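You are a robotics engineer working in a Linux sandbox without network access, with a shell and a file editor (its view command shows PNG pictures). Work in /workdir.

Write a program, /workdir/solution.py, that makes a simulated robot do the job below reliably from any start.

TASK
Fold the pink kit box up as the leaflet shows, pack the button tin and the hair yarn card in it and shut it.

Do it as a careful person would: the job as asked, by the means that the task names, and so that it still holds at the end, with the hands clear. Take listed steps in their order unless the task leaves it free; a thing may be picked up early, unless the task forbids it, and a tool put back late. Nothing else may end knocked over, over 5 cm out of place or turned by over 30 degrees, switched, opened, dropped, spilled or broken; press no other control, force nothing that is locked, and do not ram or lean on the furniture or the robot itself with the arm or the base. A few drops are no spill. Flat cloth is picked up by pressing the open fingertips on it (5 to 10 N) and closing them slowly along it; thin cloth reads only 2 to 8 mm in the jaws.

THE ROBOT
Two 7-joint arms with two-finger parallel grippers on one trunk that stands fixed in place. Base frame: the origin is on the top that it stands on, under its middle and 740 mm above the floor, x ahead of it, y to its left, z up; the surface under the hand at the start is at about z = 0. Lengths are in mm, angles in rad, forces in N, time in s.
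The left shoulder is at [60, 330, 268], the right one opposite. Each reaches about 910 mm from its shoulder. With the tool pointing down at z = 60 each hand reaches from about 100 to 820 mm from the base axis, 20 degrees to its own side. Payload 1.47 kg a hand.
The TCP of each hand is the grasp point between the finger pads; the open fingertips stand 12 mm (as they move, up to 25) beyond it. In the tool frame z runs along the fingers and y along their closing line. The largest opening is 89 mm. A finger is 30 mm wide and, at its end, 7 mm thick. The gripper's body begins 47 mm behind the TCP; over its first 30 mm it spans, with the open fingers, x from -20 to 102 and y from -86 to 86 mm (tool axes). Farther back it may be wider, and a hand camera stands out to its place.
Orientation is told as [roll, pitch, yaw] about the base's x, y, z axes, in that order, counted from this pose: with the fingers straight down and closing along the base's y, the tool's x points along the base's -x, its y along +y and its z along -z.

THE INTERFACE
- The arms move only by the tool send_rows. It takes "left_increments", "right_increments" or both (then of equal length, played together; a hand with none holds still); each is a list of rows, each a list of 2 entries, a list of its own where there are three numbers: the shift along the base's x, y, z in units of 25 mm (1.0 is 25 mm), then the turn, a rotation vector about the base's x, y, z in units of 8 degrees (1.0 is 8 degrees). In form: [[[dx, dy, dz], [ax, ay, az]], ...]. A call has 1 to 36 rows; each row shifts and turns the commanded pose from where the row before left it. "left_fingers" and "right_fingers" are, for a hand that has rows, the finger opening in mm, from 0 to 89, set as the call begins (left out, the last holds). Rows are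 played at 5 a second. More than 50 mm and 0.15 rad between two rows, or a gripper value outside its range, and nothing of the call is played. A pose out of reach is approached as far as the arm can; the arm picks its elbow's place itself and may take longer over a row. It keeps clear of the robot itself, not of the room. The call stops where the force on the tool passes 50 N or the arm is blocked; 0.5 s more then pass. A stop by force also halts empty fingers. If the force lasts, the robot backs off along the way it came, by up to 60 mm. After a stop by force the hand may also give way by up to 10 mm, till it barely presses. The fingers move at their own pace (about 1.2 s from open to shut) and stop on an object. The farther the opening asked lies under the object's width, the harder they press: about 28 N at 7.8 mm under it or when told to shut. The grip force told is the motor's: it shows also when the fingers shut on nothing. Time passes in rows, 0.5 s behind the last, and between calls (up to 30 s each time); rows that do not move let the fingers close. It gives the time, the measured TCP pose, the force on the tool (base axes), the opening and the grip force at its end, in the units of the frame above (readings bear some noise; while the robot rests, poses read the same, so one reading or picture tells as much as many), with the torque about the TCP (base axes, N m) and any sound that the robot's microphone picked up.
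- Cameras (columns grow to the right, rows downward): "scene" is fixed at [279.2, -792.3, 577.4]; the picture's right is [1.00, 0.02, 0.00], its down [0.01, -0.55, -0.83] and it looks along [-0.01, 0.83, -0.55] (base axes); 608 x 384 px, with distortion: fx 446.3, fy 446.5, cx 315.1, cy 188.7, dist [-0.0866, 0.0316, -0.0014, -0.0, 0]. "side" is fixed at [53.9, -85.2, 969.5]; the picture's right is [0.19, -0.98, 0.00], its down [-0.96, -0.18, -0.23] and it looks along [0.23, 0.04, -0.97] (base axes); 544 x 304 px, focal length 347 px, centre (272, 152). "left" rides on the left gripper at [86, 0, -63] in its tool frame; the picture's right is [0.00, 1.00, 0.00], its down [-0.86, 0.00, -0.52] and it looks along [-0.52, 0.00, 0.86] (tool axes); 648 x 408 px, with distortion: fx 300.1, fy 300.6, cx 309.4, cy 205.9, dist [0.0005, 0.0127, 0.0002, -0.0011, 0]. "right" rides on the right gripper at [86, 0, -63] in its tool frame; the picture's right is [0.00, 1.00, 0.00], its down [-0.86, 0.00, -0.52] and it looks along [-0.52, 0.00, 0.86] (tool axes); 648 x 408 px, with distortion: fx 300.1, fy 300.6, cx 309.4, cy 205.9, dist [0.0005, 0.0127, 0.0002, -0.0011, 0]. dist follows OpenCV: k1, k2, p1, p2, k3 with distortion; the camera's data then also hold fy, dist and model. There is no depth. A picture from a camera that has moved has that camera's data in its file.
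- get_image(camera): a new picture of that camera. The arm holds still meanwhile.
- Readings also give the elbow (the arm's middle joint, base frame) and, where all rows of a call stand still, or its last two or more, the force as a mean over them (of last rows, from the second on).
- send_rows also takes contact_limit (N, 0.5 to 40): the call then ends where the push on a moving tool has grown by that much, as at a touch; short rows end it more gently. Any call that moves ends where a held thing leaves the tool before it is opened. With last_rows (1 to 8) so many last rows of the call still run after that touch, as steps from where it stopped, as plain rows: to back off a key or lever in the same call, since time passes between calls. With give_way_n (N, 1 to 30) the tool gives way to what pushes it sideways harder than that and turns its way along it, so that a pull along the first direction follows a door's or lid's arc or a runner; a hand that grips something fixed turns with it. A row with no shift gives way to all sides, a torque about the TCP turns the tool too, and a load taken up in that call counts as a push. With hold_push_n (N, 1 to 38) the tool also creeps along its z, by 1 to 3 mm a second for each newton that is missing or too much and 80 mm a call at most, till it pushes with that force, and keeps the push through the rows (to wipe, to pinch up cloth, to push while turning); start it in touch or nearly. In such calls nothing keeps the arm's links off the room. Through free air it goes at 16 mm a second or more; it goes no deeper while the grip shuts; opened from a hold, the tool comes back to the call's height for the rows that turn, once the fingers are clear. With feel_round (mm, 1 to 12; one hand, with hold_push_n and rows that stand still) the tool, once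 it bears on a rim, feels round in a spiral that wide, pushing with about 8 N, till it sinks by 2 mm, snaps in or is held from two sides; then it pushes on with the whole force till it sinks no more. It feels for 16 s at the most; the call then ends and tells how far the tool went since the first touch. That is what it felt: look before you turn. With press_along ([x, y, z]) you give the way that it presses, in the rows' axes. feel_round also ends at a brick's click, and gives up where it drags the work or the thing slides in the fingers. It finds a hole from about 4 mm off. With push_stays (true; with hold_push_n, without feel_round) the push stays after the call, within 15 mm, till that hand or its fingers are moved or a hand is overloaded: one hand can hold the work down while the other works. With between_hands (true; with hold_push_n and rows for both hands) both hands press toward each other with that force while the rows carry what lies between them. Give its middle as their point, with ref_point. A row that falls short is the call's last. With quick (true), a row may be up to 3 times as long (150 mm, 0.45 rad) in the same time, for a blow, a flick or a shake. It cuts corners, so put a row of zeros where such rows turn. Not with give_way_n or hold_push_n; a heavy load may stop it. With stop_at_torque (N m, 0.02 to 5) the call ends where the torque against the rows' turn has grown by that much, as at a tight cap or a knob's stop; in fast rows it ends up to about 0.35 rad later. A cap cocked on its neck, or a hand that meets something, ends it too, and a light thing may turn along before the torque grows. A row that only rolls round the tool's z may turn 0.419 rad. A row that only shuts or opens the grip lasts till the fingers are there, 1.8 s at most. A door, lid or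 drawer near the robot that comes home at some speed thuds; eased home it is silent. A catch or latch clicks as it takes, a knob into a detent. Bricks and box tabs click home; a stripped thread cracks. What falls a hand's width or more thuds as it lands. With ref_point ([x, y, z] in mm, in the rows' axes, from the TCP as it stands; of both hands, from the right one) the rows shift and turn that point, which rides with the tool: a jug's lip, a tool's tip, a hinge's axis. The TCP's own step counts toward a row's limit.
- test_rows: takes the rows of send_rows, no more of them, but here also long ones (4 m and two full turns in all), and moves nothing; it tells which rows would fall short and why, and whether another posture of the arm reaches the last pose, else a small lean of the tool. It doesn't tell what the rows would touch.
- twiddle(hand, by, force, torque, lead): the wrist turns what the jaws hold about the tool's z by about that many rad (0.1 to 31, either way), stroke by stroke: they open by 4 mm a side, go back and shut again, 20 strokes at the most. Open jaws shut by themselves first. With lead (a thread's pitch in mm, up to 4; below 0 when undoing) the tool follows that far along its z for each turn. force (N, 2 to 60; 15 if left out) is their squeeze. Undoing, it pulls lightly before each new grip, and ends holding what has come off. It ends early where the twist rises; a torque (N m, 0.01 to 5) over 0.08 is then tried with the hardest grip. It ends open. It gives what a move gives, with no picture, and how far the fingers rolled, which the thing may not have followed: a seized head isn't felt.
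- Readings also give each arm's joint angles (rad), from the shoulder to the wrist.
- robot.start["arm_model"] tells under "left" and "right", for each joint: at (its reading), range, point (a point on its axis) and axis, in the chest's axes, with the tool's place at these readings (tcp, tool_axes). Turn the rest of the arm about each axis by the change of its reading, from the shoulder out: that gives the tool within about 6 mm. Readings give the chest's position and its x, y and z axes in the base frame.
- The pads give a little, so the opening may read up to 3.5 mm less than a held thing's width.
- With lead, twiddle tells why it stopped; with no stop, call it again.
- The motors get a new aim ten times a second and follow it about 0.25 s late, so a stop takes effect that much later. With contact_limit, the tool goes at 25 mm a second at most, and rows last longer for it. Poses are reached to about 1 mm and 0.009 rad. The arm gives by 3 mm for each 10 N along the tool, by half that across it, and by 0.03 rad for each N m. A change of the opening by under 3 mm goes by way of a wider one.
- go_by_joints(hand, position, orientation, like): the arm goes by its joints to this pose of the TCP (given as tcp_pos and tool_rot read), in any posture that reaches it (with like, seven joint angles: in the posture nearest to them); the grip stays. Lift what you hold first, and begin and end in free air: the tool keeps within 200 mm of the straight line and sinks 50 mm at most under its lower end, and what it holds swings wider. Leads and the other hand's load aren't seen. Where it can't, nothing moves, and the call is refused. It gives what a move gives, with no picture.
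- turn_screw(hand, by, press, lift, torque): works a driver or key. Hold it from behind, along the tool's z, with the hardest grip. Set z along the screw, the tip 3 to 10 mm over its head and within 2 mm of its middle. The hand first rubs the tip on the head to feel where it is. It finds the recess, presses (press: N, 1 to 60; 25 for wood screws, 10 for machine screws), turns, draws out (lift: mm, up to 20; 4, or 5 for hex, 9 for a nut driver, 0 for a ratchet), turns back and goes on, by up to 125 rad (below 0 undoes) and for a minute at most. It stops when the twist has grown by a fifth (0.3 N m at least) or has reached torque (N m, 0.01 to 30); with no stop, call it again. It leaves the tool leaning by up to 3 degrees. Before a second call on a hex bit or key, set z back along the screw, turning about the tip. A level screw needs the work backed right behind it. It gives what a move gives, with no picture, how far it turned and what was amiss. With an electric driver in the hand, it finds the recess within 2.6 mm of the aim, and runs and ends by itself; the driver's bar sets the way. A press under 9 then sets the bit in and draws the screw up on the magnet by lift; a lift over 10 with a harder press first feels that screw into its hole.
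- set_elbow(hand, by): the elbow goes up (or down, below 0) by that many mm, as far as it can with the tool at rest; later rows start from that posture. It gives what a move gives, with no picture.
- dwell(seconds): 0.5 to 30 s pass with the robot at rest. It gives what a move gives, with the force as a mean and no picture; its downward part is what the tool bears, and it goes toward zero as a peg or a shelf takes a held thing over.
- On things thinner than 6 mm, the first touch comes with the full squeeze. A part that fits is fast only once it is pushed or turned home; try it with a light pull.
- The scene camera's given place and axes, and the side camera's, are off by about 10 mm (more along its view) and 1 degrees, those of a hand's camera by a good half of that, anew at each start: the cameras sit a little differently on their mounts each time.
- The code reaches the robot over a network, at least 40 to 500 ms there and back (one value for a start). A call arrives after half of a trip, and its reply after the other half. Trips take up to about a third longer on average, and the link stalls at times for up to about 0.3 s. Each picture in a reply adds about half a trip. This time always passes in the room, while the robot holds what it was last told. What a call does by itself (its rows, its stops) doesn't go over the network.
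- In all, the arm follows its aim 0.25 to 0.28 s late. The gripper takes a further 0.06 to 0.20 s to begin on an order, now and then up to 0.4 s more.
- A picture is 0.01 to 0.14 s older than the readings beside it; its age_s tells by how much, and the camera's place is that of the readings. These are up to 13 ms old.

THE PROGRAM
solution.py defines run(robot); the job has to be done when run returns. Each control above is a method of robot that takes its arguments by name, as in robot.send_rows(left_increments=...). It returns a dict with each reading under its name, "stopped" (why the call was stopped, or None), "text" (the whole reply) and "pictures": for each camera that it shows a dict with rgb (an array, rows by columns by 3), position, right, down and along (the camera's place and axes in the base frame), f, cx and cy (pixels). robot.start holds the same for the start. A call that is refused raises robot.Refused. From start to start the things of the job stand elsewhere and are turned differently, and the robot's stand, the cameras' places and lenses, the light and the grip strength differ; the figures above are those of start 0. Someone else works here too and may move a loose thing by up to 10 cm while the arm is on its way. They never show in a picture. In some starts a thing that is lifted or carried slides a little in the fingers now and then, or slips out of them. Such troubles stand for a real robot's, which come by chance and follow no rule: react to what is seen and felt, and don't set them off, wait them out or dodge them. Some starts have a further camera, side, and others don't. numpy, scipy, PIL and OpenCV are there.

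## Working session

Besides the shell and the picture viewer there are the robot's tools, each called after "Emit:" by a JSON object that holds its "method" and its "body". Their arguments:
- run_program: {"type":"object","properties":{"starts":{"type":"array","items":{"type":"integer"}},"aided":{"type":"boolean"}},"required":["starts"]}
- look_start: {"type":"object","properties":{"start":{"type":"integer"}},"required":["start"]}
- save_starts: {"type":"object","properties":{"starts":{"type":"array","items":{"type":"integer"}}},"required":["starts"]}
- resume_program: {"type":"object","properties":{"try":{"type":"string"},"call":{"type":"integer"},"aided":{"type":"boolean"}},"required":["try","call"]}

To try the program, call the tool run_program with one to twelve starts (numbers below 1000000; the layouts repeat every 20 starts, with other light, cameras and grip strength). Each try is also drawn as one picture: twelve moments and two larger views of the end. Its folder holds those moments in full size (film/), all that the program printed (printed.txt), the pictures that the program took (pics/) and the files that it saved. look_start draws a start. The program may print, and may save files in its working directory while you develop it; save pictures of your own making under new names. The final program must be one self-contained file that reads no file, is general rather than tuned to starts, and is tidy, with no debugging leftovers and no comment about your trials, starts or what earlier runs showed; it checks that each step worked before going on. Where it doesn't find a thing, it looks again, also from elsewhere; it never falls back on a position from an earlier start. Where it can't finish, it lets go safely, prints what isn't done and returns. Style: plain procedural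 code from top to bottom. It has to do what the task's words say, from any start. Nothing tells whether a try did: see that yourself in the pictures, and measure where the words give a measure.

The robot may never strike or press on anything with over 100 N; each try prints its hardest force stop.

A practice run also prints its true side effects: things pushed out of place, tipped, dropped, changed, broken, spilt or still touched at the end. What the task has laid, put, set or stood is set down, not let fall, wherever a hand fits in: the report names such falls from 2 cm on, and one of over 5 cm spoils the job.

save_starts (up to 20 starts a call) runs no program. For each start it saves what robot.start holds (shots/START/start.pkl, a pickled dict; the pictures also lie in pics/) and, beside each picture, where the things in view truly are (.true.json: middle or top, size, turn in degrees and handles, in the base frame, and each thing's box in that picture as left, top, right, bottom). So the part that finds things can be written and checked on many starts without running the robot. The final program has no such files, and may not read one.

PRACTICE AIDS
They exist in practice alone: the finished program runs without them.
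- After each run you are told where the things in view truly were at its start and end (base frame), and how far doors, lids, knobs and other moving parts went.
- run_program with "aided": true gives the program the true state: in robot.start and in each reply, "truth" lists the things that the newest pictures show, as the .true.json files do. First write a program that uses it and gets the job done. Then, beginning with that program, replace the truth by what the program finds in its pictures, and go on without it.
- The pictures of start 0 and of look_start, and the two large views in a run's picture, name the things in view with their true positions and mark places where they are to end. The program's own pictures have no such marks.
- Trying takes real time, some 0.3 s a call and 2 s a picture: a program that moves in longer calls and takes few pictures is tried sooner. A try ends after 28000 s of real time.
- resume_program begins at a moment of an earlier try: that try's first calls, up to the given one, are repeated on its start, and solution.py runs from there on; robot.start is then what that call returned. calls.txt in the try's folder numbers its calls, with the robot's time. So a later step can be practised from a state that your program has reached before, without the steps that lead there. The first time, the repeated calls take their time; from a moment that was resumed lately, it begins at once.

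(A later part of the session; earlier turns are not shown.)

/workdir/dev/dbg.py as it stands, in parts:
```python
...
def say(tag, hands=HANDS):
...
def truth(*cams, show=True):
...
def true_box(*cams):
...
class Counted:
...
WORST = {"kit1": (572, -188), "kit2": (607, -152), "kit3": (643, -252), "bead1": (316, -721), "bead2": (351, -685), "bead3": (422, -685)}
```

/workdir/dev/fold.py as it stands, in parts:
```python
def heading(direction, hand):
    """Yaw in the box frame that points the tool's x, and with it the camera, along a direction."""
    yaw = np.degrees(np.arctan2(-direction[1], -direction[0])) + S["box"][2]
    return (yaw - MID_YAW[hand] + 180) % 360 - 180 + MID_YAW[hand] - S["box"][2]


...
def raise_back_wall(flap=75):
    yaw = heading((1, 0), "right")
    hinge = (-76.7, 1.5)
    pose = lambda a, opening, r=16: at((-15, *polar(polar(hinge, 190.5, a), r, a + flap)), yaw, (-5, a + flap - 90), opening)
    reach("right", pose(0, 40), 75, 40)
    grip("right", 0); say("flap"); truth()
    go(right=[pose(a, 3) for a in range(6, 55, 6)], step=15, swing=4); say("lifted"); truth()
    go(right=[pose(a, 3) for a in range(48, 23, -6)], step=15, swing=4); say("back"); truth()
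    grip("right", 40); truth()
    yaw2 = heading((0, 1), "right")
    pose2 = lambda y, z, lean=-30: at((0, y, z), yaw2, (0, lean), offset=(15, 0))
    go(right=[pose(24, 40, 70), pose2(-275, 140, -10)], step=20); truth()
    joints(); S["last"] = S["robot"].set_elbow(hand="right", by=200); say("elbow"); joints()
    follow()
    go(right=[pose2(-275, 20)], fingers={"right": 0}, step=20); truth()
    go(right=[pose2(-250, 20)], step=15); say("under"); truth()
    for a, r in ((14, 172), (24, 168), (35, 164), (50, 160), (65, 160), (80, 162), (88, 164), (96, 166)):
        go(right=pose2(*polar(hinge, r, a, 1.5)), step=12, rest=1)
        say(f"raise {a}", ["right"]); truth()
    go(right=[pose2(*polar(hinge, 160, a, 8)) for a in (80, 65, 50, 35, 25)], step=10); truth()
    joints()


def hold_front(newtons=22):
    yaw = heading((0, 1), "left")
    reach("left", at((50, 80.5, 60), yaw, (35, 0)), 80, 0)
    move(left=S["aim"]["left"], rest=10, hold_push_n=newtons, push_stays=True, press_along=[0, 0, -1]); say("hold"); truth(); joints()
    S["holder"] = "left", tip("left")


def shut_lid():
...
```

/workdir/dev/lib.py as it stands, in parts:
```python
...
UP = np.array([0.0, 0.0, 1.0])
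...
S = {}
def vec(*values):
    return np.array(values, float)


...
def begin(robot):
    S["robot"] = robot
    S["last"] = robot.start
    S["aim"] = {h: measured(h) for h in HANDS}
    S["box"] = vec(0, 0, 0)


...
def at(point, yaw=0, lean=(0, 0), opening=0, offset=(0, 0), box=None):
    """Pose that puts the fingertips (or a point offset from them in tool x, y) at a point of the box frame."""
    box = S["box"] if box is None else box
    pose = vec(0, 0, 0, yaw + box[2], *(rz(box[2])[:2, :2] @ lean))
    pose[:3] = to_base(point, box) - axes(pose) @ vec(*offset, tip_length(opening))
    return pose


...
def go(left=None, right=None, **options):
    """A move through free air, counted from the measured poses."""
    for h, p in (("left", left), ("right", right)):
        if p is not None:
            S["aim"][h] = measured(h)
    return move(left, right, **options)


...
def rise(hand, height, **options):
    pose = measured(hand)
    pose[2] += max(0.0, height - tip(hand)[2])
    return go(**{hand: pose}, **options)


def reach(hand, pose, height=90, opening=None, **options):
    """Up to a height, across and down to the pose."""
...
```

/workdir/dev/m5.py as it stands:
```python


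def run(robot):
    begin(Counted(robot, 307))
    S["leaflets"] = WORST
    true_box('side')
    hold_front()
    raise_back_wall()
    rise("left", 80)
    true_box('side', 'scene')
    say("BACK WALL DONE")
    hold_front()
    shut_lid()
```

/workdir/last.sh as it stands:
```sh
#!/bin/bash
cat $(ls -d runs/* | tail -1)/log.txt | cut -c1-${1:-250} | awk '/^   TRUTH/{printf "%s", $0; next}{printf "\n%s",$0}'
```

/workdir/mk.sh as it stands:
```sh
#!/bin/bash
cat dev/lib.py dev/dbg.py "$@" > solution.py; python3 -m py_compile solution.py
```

```bash
cd /workdir && ./last.sh 220
```

```text
   TRUTH [242.0, -5.0, 2.0] -150.0 0 fw=89.4 iw=96.3 lbe=85.1 lfe=89.6 ls=90.3 lf=75.6 rbe=86.4 rfe=89.6 rlw=86.4 rs=90.2 wt=82.8
   BOX 242.0 -5.0 30.0
[311] hold | l 1.4 -165.2 6.4 e 1.3 -0.0 -5.7 F -0.1 8.2 20.9  
   J l 0.4 0.5 0.6 2.2 0.0 0.2 -1.8 el [224, 233, 498] r 1.2 -0.6 -0.9 2.6 -0.6 1.0 0.7 el [59, -474, 529]
   J l 0.4 0.5 0.6 2.2 0.0 0.2 -1.8 el [222, 234, 497] r 1.2 -0.1 -1.1 2.7 -0.2 0.5 1.4 el [98, -354, 562]
[313] over 160 | r -1.3 -253.4 12.1 e -1.4 0.4 1.5 F 1.2 -1.2 1.8     TRUTH [243.0, -7.0, 2.0] -150.0 0 llw=86.6 lf=158.6   TRUTH lf=87.1
[316] over 170 | r 0.9 -251.8 5.6 e 0.9 0.4 0.0 F -3.3 1.2 8.7     TRUTH lf=170.3   TRUTH lf=95.0
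[319] over 176 | r 0.4 -251.9 5.0 e 0.7 -0.1 2.5 F -9.9 2.8 25.3     TRUTH lf=171.6   TRUTH lf=99.3
[322] CUT | r 2.0 -252.3 5.6 e 3.1 40.4 -21.7 F -20.3 5.7 44.3 stopped in row 12 (right hand): the force on the tool passed its limit ['stops so far: 1, the hardest at 50 N']   TRUTH [244.0, -7.0, 2.0] -150.0 0 lf=170.4
```

```bash
cd /workdir && python3 - <<'E'
s=open('dev/fold.py').read()
s=s.replace('reach("left", at((50, 80.5, 60), yaw, (35, 0)), 80, 0)','reach("left", at((33, 79.5, 60), yaw, (30, 10)), 80, 0)')
s=s.replace('(15, 0))\n    for a in (35','(15, 0))\n    for a in (35')
open('dev/fold.py','w').write(s)
open('dev/m5.py','w').write('''

def run(robot):
    begin(Counted(robot, 312))
    S["leaflets"] = {"kit": (678, -223)}
    true_box('side')
    hinge, out = vec(0, -266.7, 1.5), vec(0, -1, 0)
    yaw = heading(out, "right")
    pose = lambda r, z, lean=0: at(hinge + out * r + UP * (z - 1.5), yaw, out[:2] * lean, offset=(-15, 0))
    r, top = 30, 164
    path = [pose(r * np.cos(a) + 1.5 * np.sin(a), 1.5 + r * np.sin(a) - 1.5 * np.cos(a), -np.interp(np.degrees(a), [90, 150], [0, -10])) for a in np.radians([90, 115, 135, 150, top - 6, top])]
    go(right=path, step=8, rest=2); say(f"over {top}", ["right"]); truth()
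    go(right=path[::-1] + [pose(15, 30)], step=8); truth("side")
    rise("right", 90); rise("left", 90)
    reach("left", at((0, 40, 100), heading((-1, 0), "left"), (20, 0)))
    S["leaflets"] = WORST
    true_box('side')
    hold_front()
    raise_back_wall(90)
    rise("left", 80)
    true_box('side', 'scene')
    say("BACK WALL DONE")
    hold_front()
    shut_lid()
''')
E
sed -n 308,315p runs/034_start7/calls.txt; ./mk.sh dev/fold.py dev/m5.py
```

```text
308 608.8 s get_image
309 610.3 s send_rows
310 613.3 s send_rows
311 616.5 s send_rows
312 620.0 s send_rows
313 623.4 s send_rows
314 626.5 s send_rows
315 627.1 s get_image
```

Emit:
{"method": "resume_program", "body": {"try": "034_start7", "call": 312, "aided": true}}

```text
start 7: the program ran to its end; ended at 731 s after 52 calls; force stops 1, the hardest at 55 N; side effects: kit box roll is still touched; kit box lid is still touched; kit box flap is still touched; picture: runs/035_start7/film.png
truly, at the start (base frame, mm): pink kit box middle [283.0, -113.0, 2.0], turned 166.0 degrees; button tin middle [521.0, 6.0, 10.0], turned 100.0 degrees; pink kit box inside top [283.0, -114.0, 3.0], turned 166.0 degrees; hair yarn card middle [473.0, -210.0, 10.0], turned -64.0 degrees; kit box leaflet middle [678.0, -223.0, 133.0], turned -99.0 degrees; pink kit box inner wall middle [322.0, 36.0, 2.0], turned to 0.0 degrees (shut 90.0, open 0.0); pink kit box wall top middle [315.0, 11.0, 2.0], turned to -0.0 degrees (shut 90.0, open 0.0); pink kit box left lid wing middle [321.0, -327.0, 2.0], turned to 0.0 degrees (shut 90.0, open 0.0); pink kit box left front ear middle [406.0, -38.0, 2.0], turned to -0.0 degrees (shut 90.0, open 0.0); thumb nut middle [440.0, 184.0, 8.0], turned -99.0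 degrees; pink kit box front wall middle [308.0, -15.0, 2.0], turned to -0.0 degrees (shut 90.0, open 0.0); thread guide ring middle [315.0, 189.0, 6.0], turned -99.0 degrees; pink kit box left back ear middle [355.0, -234.0, 2.0], turned to 0.0 degrees (shut 90.0, open 0.0); thick mast rod middle [445.0, 275.0, 54.0], turned -99.0 degrees; spool pin middle [390.0, 283.0, 40.0], turned -99.0 degrees; white mast rod middle [499.0, 266.0, 53.0], turned -99.0 degrees
truly, at the end (base frame, mm): pink kit box middle [244.0, -5.0, 2.0], turned -152.0 degrees; button tin middle [521.0, 6.0, 10.0], turned 100.0 degrees; hair yarn card middle [473.0, -210.0, 10.0], turned -64.0 degrees; pink kit box lid middle [251.0, -18.0, 84.0], turned to 60.5 degrees (shut 90.0, open 0.0); pink kit box wall top middle [210.0, 60.0, 49.0], turned to 83.3 degrees (shut 90.0, open 0.0); pink kit box lid flap middle [217.0, 47.0, 104.0], turned to 84.3 degrees (shut 90.0, open 0.0); pink kit box front wall middle [209.0, 63.0, 25.0], turned to 89.4 degrees (shut 90.0, open 0.0); pink kit box inner wall middle [212.0, 56.0, 26.0], turned to 95.8 degrees (shut 90.0, open 0.0); pink kit box right lid wing middle [181.0, -42.0, 70.0], turned to 88.0 degrees (shut 90.0, open 0.0); pink kit box left lid wing middle [310.0, 26.0, 70.0], turned to 88.0 degrees (shut 90.0, open 0.0); pink kit box left side middle [312.0, 30.0, 25.0], turned to 90.2 degrees (shut 90.0, open 0.0); pink kit box right side middle [177.0, -41.0, 25.0], turned to 90.2 degrees (shut 90.0, open 0.0); pink kit box back wall middle [280.0, -73.0, 25.0], turned to 89.9 degrees (shut 90.0, open 0.0); thread guide ring middle [315.0, 189.0, 6.0], turned -99.0 degrees; pink kit box right back ear middle [234.0, -94.0, 25.0], turned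 to 89.6 degrees (shut 90.0, open 0.0); pink kit box left back ear middle [323.0, -47.0, 25.0], turned to 89.6 degrees (shut 90.0, open 0.0)
truly, parts that move: pink kit box inner wall turns from 90 (shut) to 0 (open) degrees: 0 at the start, 0 to 96.3 on the way, 95.8 at the end; pink kit box wall top turns from 90 (shut) to 0 (open) degrees: -0 at the start, -0 to 83.3 on the way, 83.3 at the end; pink kit box left lid wing turns from 90 (shut) to 0 (open) degrees: 0 at the start, 0 to 88 on the way, 88 at the end; pink kit box left front ear turns from 90 (shut) to 0 (open) degrees: -0 at the start, -0 to 90.1 on the way, 89.6 at the end; pink kit box front wall turns from 90 (shut) to 0 (open) degrees: -0 at the start, -0 to 90.5 on the way, 89.4 at the end; pink kit box left back ear turns from 90 (shut) to 0 (open) degrees: 0 at the start, 0 to 89.6 on the way, 89.6 at the end; pink kit box left side turns from 90 (shut) to 0 (open) degrees: 90.3 at the start, 90.2 to 90.3 on the way, 90.2 at the end; pink kit box lid flap turns from 90 (shut) to 0 (open) degrees: 75.6 at the start, 75.6 to 161.8 on the way, 84.3 at the end
```

```bash
cd /workdir && ./last.sh 220
```

```text
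   TRUTH [243.0, -6.0, 2.0] -150.0 0 iw=96.3 lbe=85.1 lfe=89.6 llw=86.6 ls=90.3 lf=75.6 rbe=86.4 rlw=86.4 rs=90.2 wt=82.8
   BOX 243.1 -6.3 30.0
[314] over 164 | r -1.4 -252.7 10.0 e -1.5 0.4 1.4 F 1.3 -0.7 2.1     TRUTH [243.0, -7.0, 2.0] -150.0 0 lf=161.8   TRUTH lf=87.9   TRUTH [243.0, -6.0, 2.0] -150.0 0 fw=89.4 rfe=89.6
   BOX 243.0 -6.0 30.0
[323] hold | l 31.2 77.6 50.1 e -1.5 -1.7 -10.0 F -3.9 3.8 18.4 | r 1.0 -295.9 90.0 e 0.4 0.5 0.0 F -0.1 0.0 -0.0     TRUTH fw=90.5
   J l -0.7 -0.6 1.3 2.7 1.2 1.3 1.8 el [-22, 189, 517] r 1.1 -0.4 -0.9 2.6 -0.4 0.8 1.6 el [57, -417, 552]
[326] flap | l 31.7 77.2 50.1 e -1.2 -2.0 -10.0 F -3.0 4.0 22.3 | r -16.4 -266.9 17.4 e -1.4 0.3 0.5 F 0.0 -0.0 -0.1 w2.7 g25.2     TRUTH [244.0, -6.0, 2.0] -150.0 0 lf=89.9
[327] lifted | l 32.1 76.9 50.0 e -0.8 -2.3 -10.1 F -1.3 3.7 22.3 | r -14.5 -175.8 164.9 e 0.4 -0.1 -0.1 F -2.5 -0.4 -1.2 w3.3 g25.1     TRUTH [245.0, -7.0, 2.0] -150.0 0 lid=13.6 lf=86.4
[328] back | l 32.4 76.5 50.1 e -0.5 -2.7 -10.0 F -1.9 2.9 22.5 | r -14.0 -245.5 92.0 e 1.1 -1.1 -1.7 F -2.8 -2.9 1.3 w3.3 g25.1     TRUTH [245.0, -6.0, 2.0] -150.0 0 lid=3.5 lf=90.2   TRUTH lid=-0.3 lf=88.1   TRUTH [245.0, -7.0, 2.0] -150.0 0 
   J l -0.7 -0.6 1.3 2.7 1.2 1.3 1.8 el [-23, 188, 517] r 1.5 -1.1 -1.2 2.5 -0.8 1.3 -1.2 el [94, -580, 424]
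[331] elbow | l 32.4 76.3 50.1 e -0.5 -2.8 -10.0 F -1.1 2.8 22.3 | r -0.7 -289.3 137.7 e -0.6 0.5 0.0 F 0.2 -0.4 0.2 w39.7 g0.0  ['right hand out of reach, approached as far as the arm can: row 1']
   J l -0.7 -0.6 1.3 2.7 1.3 1.3 1.8 el [-24, 196, 518] r 0.6 -0.4 -0.5 2.6 0.0 1.0 -1.9 el [25, -382, 561]   TRUTH 
[333] under | l 31.3 77.5 50.1 e -0.5 -3.0 -10.0 F -1.6 2.6 21.1 | r -0.6 -263.3 13.1 e -0.5 -0.2 0.7 F 0.8 -0.9 -0.7     TRUTH 
[334] raise 14 | r -0.0 -257.2 33.6 e -0.0 -0.3 -0.7 F -0.1 0.2 -0.2     TRUTH lid=0.7
[335] raise 24 | r 0.2 -245.0 62.0 e 0.2 -1.3 1.0 F 1.0 -0.3 0.0     TRUTH lid=3.5
[336] raise 35 | r -0.3 -224.5 85.8 e -0.3 0.3 -1.0 F -0.3 -1.3 -0.6     TRUTH lid=6.7
[337] raise 50 | r -0.4 -193.3 116.5 e -0.4 0.4 0.9 F -1.2 -0.9 -0.5     TRUTH [245.0, -7.0, 2.0] -150.0 1 lid=10.2
[338] raise 65 | r 0.4 -158.6 138.5 e 0.4 0.3 0.2 F -0.4 -1.3 -1.3     TRUTH [245.0, -7.0, 3.0] -150.0 1 
[339] raise 80 | r 0.4 -119.3 153.5 e 0.4 0.1 0.3 F 1.0 -0.0 0.0     TRUTH [245.0, -7.0, 2.0] -150.0 1 
[340] raise 88 | r -0.6 -97.3 155.8 e -0.5 -0.4 -2.0 F 0.4 0.1 -0.1     TRUTH [245.0, -7.0, 2.0] -150.0 0 
[341] raise 96 | r -0.1 -72.7 159.5 e -0.2 1.0 0.2 F -0.4 -1.5 -0.2     TRUTH lid=9.2   TRUTH lid=0.3
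   J l -0.7 -0.6 1.3 2.7 1.3 1.3 1.8 el [-25, 192, 517] r 0.7 -0.0 -0.6 2.6 0.6 0.9 -2.5 el [112, -330, 562]   TRUTH fw=89.4
   BOX 245.0 -7.0 30.0
[345] BACK WALL DONE | l 29.0 81.7 71.8 e -3.0 4.0 -8.1 F 0.2 0.1 0.7 | r 0.3 -239.3 55.3 e 0.2 -1.8 0.9 F 0.7 -0.0 0.5  
[347] hold | l 35.7 77.5 50.0 e 3.0 -1.8 -10.1 F -2.7 4.0 17.9 | r 0.3 -239.3 55.4 e 0.3 -1.7 1.0 F 0.1 0.1 -0.2     TRUTH [246.0, -7.0, 2.0] -150.0 0 fw=90.5
   J l -0.7 -0.6 1.3 2.7 1.2 1.2 1.8 el [-12, 194, 521] r 0.7 -0.0 -0.6 2.6 0.6 0.9 -2.5 el [109, -328, 560]
[348] raise 35 | l 35.8 77.4 50.0 e 3.1 -2.0 -10.1 F -3.2 5.0 22.8 | r -16.5 -221.9 84.0 e -1.1 -0.2 -0.6 F -0.6 0.5 -0.1     TRUTH 
[349] raise 50 | l 35.8 77.2 50.0 e 3.1 -2.2 -10.1 F -3.5 5.1 23.6 | r -16.0 -193.3 116.0 e -0.6 0.4 0.4 F 0.9 -0.9 1.2     TRUTH lid=1.5
[350] raise 65 | l 36.0 77.1 50.1 e 3.3 -2.3 -10.1 F -2.9 4.7 22.4 | r -14.3 -158.1 137.9 e 1.2 0.6 -0.5 F -0.2 -1.3 0.6     TRUTH lid=2.9
[351] raise 80 | l 36.2 77.0 49.9 e 3.5 -2.4 -10.2 F -3.1 4.4 22.8 | r -15.0 -119.2 151.7 e 0.4 -0.3 0.4 F 0.1 -0.2 -0.6     TRUTH lid=4.8
[352] raise 90 | l 36.3 76.9 49.9 e 3.6 -2.4 -10.2 F -3.4 3.8 22.5 | r -15.0 -91.4 154.4 e 0.1 -0.2 0.4 F 0.3 -0.6 0.3     TRUTH bw=85.8 lid=6.1
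[353] raise 96 | l 36.3 76.8 49.9 e 3.6 -2.5 -10.2 F -2.8 3.8 21.5 | r -15.6 -74.8 153.5 e -0.2 -0.3 0.2 F 0.4 -0.8 -0.4     TRUTH bw=90.5 lid=7.9
[354] shut 108 | l 35.8 77.5 49.9 e 3.7 -2.6 -10.2 F -2.9 3.7 22.4 | r -15.7 -57.0 148.2 e -0.4 -0.9 -0.7 F 0.4 -0.7 0.1     TRUTH lid=16.9
[355] shut 120 | l 35.8 77.5 49.9 e 3.8 -2.6 -10.2 F -2.0 3.6 22.1 | r -15.1 -35.0 141.2 e 0.1 0.2 -0.2 F 0.0 -0.8 0.1     TRUTH lid=29.4
[356] shut 130 | l 35.7 77.4 49.9 e 3.8 -2.8 -10.2 F -2.5 3.5 21.9 | r -15.4 -19.8 131.8 e -0.2 -0.1 0.1 F -0.3 -0.5 0.4     TRUTH lid=39.3
[357] shut 140 | l 35.7 77.5 50.0 e 3.8 -2.8 -10.1 F -2.4 3.3 22.0 | r -14.4 -5.2 119.9 e 0.7 0.5 0.4 F 0.4 -1.3 0.1     TRUTH [246.0, -8.0, 2.0] -150.0 0 llw=87.7 lid=49.3 rlw=87.7
[358] shut 147 | l 35.6 77.3 50.1 e 3.7 -3.0 -10.0 F -2.3 3.6 21.6 | r -15.3 2.1 110.7 e -0.2 -0.1 1.1 F -0.5 -0.5 0.9     TRUTH [246.0, -8.0, 2.0] -151.0 0 lid=55.9
[359] shut 153 | l 35.9 78.5 49.8 e 3.9 -2.0 -10.3 F -1.0 5.4 21.4 | r -15.1 6.0 103.6 e 0.1 -2.4 3.2 F -7.2 -11.4 14.5     TRUTH [246.0, -7.0, 2.0] -151.0 0 fw=89.5 lid=59.9 lf=86.6
[360] CUT | r -14.5 7.7 105.2 e 0.7 3.9 1.7 F -16.0 -26.6 40.9 stopped in row 4 (right hand): the force on the tool passed its limit  ['stops so far: 1, the hardest at 55 N']   TRUTH [244.0, -5.0, 2.0] -152.0 0 lbe=89.6 lid=60.5 lf=84.3 rbe=89.6
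```

```bash
cd /workdir; ls; cat dev/lib.py
```

```text
__pycache__
dev
last.sh
mk.sh
montage.py
pics
rect.py
runs
shots
solution.py
start0
v
import numpy as np
import cv2
from scipy.spatial.transform import Rotation

HANDS = ("left", "right")
DOWN = np.diag([-1.0, 1.0, -1.0])
UP = np.array([0.0, 0.0, 1.0])
MID_YAW = {"left": 135.0, "right": -135.0}
S = {}


def vec(*values):
    return np.array(values, float)


def turn(rotvec_deg):
    return Rotation.from_rotvec(np.radians(rotvec_deg)).as_matrix()


def rz(deg):
    return turn([0, 0, deg])


def axes(pose):
    """Tool axes of a pose (x, y, z, yaw, lean towards x, lean towards y)."""
    return turn([-pose[5], pose[4], 0]) @ rz(pose[3]) @ DOWN


def measured(hand):
    reply = S["last"]
    R = Rotation.from_euler("xyz", reply[hand + "_tool_rot"]).as_matrix()
    side = np.hypot(R[0, 2], R[1, 2])
    lean = R[:2, 2] / max(side, 1e-9) * np.degrees(np.arctan2(side, R[2, 2]))
    flat = turn([lean[1], -lean[0], 0]) @ R
    yaw = np.degrees(np.arctan2(flat[1, 0], flat[0, 0]))
    yaw = (yaw - MID_YAW[hand] + 180) % 360 - 180 + MID_YAW[hand]
    return vec(*reply[hand + "_tcp_pos"], yaw, *lean)


def tip_length(width):
    return np.sqrt(55.0 ** 2 - (width / 2 - 9.0) ** 2) - 29.9


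def width(hand):
    return S["last"][hand + "_grip_width"]


def begin(robot):
    S["robot"] = robot
    S["last"] = robot.start
    S["aim"] = {h: measured(h) for h in HANDS}
    S["box"] = vec(0, 0, 0)


def to_base(point, box=None):
    box = S["box"] if box is None else box
    return np.asarray(point, float) @ rz(box[2]).T + vec(box[0], box[1], 0)


def to_box(point, box=None):
    box = S["box"] if box is None else box
    return (np.asarray(point, float) - vec(box[0], box[1], 0)) @ rz(box[2])


def at(point, yaw=0, lean=(0, 0), opening=0, offset=(0, 0), box=None):
    """Pose that puts the fingertips (or a point offset from them in tool x, y) at a point of the box frame."""
    box = S["box"] if box is None else box
    pose = vec(0, 0, 0, yaw + box[2], *(rz(box[2])[:2, :2] @ lean))
    pose[:3] = to_base(point, box) - axes(pose) @ vec(*offset, tip_length(opening))
    return pose


def tip(hand, offset=(0, 0)):
    pose = measured(hand)
    return to_box(pose[:3] + axes(pose) @ vec(*offset, tip_length(width(hand))))


def force(hand):
    reply = S["last"]
    return np.array(reply.get(hand + "_mean force", reply[hand + "_wrist_force"])) @ rz(S["box"][2])


def move(left=None, right=None, step=35, swing=7.5, rest=0, fingers=None, **options):
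    """Plays straight legs through the poses given for each hand, from where the hands were last told to be."""
    paths = {h: p if isinstance(p, list) else [p] for h, p in (("left", left), ("right", right)) if p is not None}
    fingers = fingers or {}
    for h in fingers:
        paths.setdefault(h, [S["aim"][h]])
    poses = {h: [S["aim"][h]] for h in paths}
    for k in range(max(len(p) for p in paths.values())):
        legs = {h: p[min(k, len(p) - 1)] - poses[h][-1] for h, p in paths.items()}
        n = max(max(np.linalg.norm(d[:3]) / step, np.linalg.norm(d[3:]) / swing) for d in legs.values())
        n = max(1, int(np.ceil(n - 1e-6)))
        for h, d in legs.items():
            poses[h] += [poses[h][-1] + d * (i + 1) / n for i in range(n)]
    for p in poses.values():
        p += p[-1:] * rest
    watch(poses, fingers)
    total = len(next(iter(poses.values()))) - 1
    for first in range(0, total, 36):
        last = min(total, first + 36)
        args = dict(options)
        for h, p in poses.items():
            args[h + "_increments"] = [
                [((b - a)[:3] / 25).tolist(), (np.degrees(Rotation.from_matrix(axes(b) @ axes(a).T).as_rotvec()) / 8).tolist()]
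                for a, b in zip(p[first:last], p[first + 1:last + 1])]
            if h in fingers:
                args[h + "_fingers"] = float(fingers[h])
        reply = S["last"] = S["robot"].send_rows(**args)
        if reply["stopped"] or "short by" in reply["text"]:
            say("CUT", list(paths))
            S["aim"].update({h: measured(h) for h in paths})
            return False
        S["aim"].update({h: p[last] for h, p in poses.items()})
    return True


def go(left=None, right=None, **options):
    """A move through free air, counted from the measured poses."""
    for h, p in (("left", left), ("right", right)):
        if p is not None:
            S["aim"][h] = measured(h)
    return move(left, right, **options)


def shifted(pose, shift):
    return pose + vec(*(rz(S["box"][2]) @ shift), 0, 0, 0)


def nudge(hand, shift, step=4, rest=2, **options):
    return move(**{hand: shifted(S["aim"][hand], shift)}, step=step, rest=rest, **options)


def grip(hand, opening):
    move(fingers={hand: opening})


def rise(hand, height, **options):
    pose = measured(hand)
    pose[2] += max(0.0, height - tip(hand)[2])
    return go(**{hand: pose}, **options)


def reach(hand, pose, height=90, opening=None, **options):
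    """Up to a height, across and down to the pose."""
    start, over = measured(hand), pose.copy()
    start[2] = max(start[2], height + 25)
    over[2] = max(over[2], height + 25)
    if opening is not None and abs(opening - width(hand)) > 1:
        go(**{hand: start})
        return go(**{hand: [over, over, pose]}, fingers={hand: opening}, **options)
    return go(**{hand: [start, over, over, pose]}, **options)


def press(hand, newtons):
    for _ in range(14):
        lack = newtons - force(hand)[2]
        if lack < 0.15 * newtons:
            return True
        nudge(hand, -UP * np.clip(lack * 0.22, 0.8, 3.0))
    return False


def picture(camera):
    return S["robot"].get_image(camera=camera)["pictures"][camera]
```

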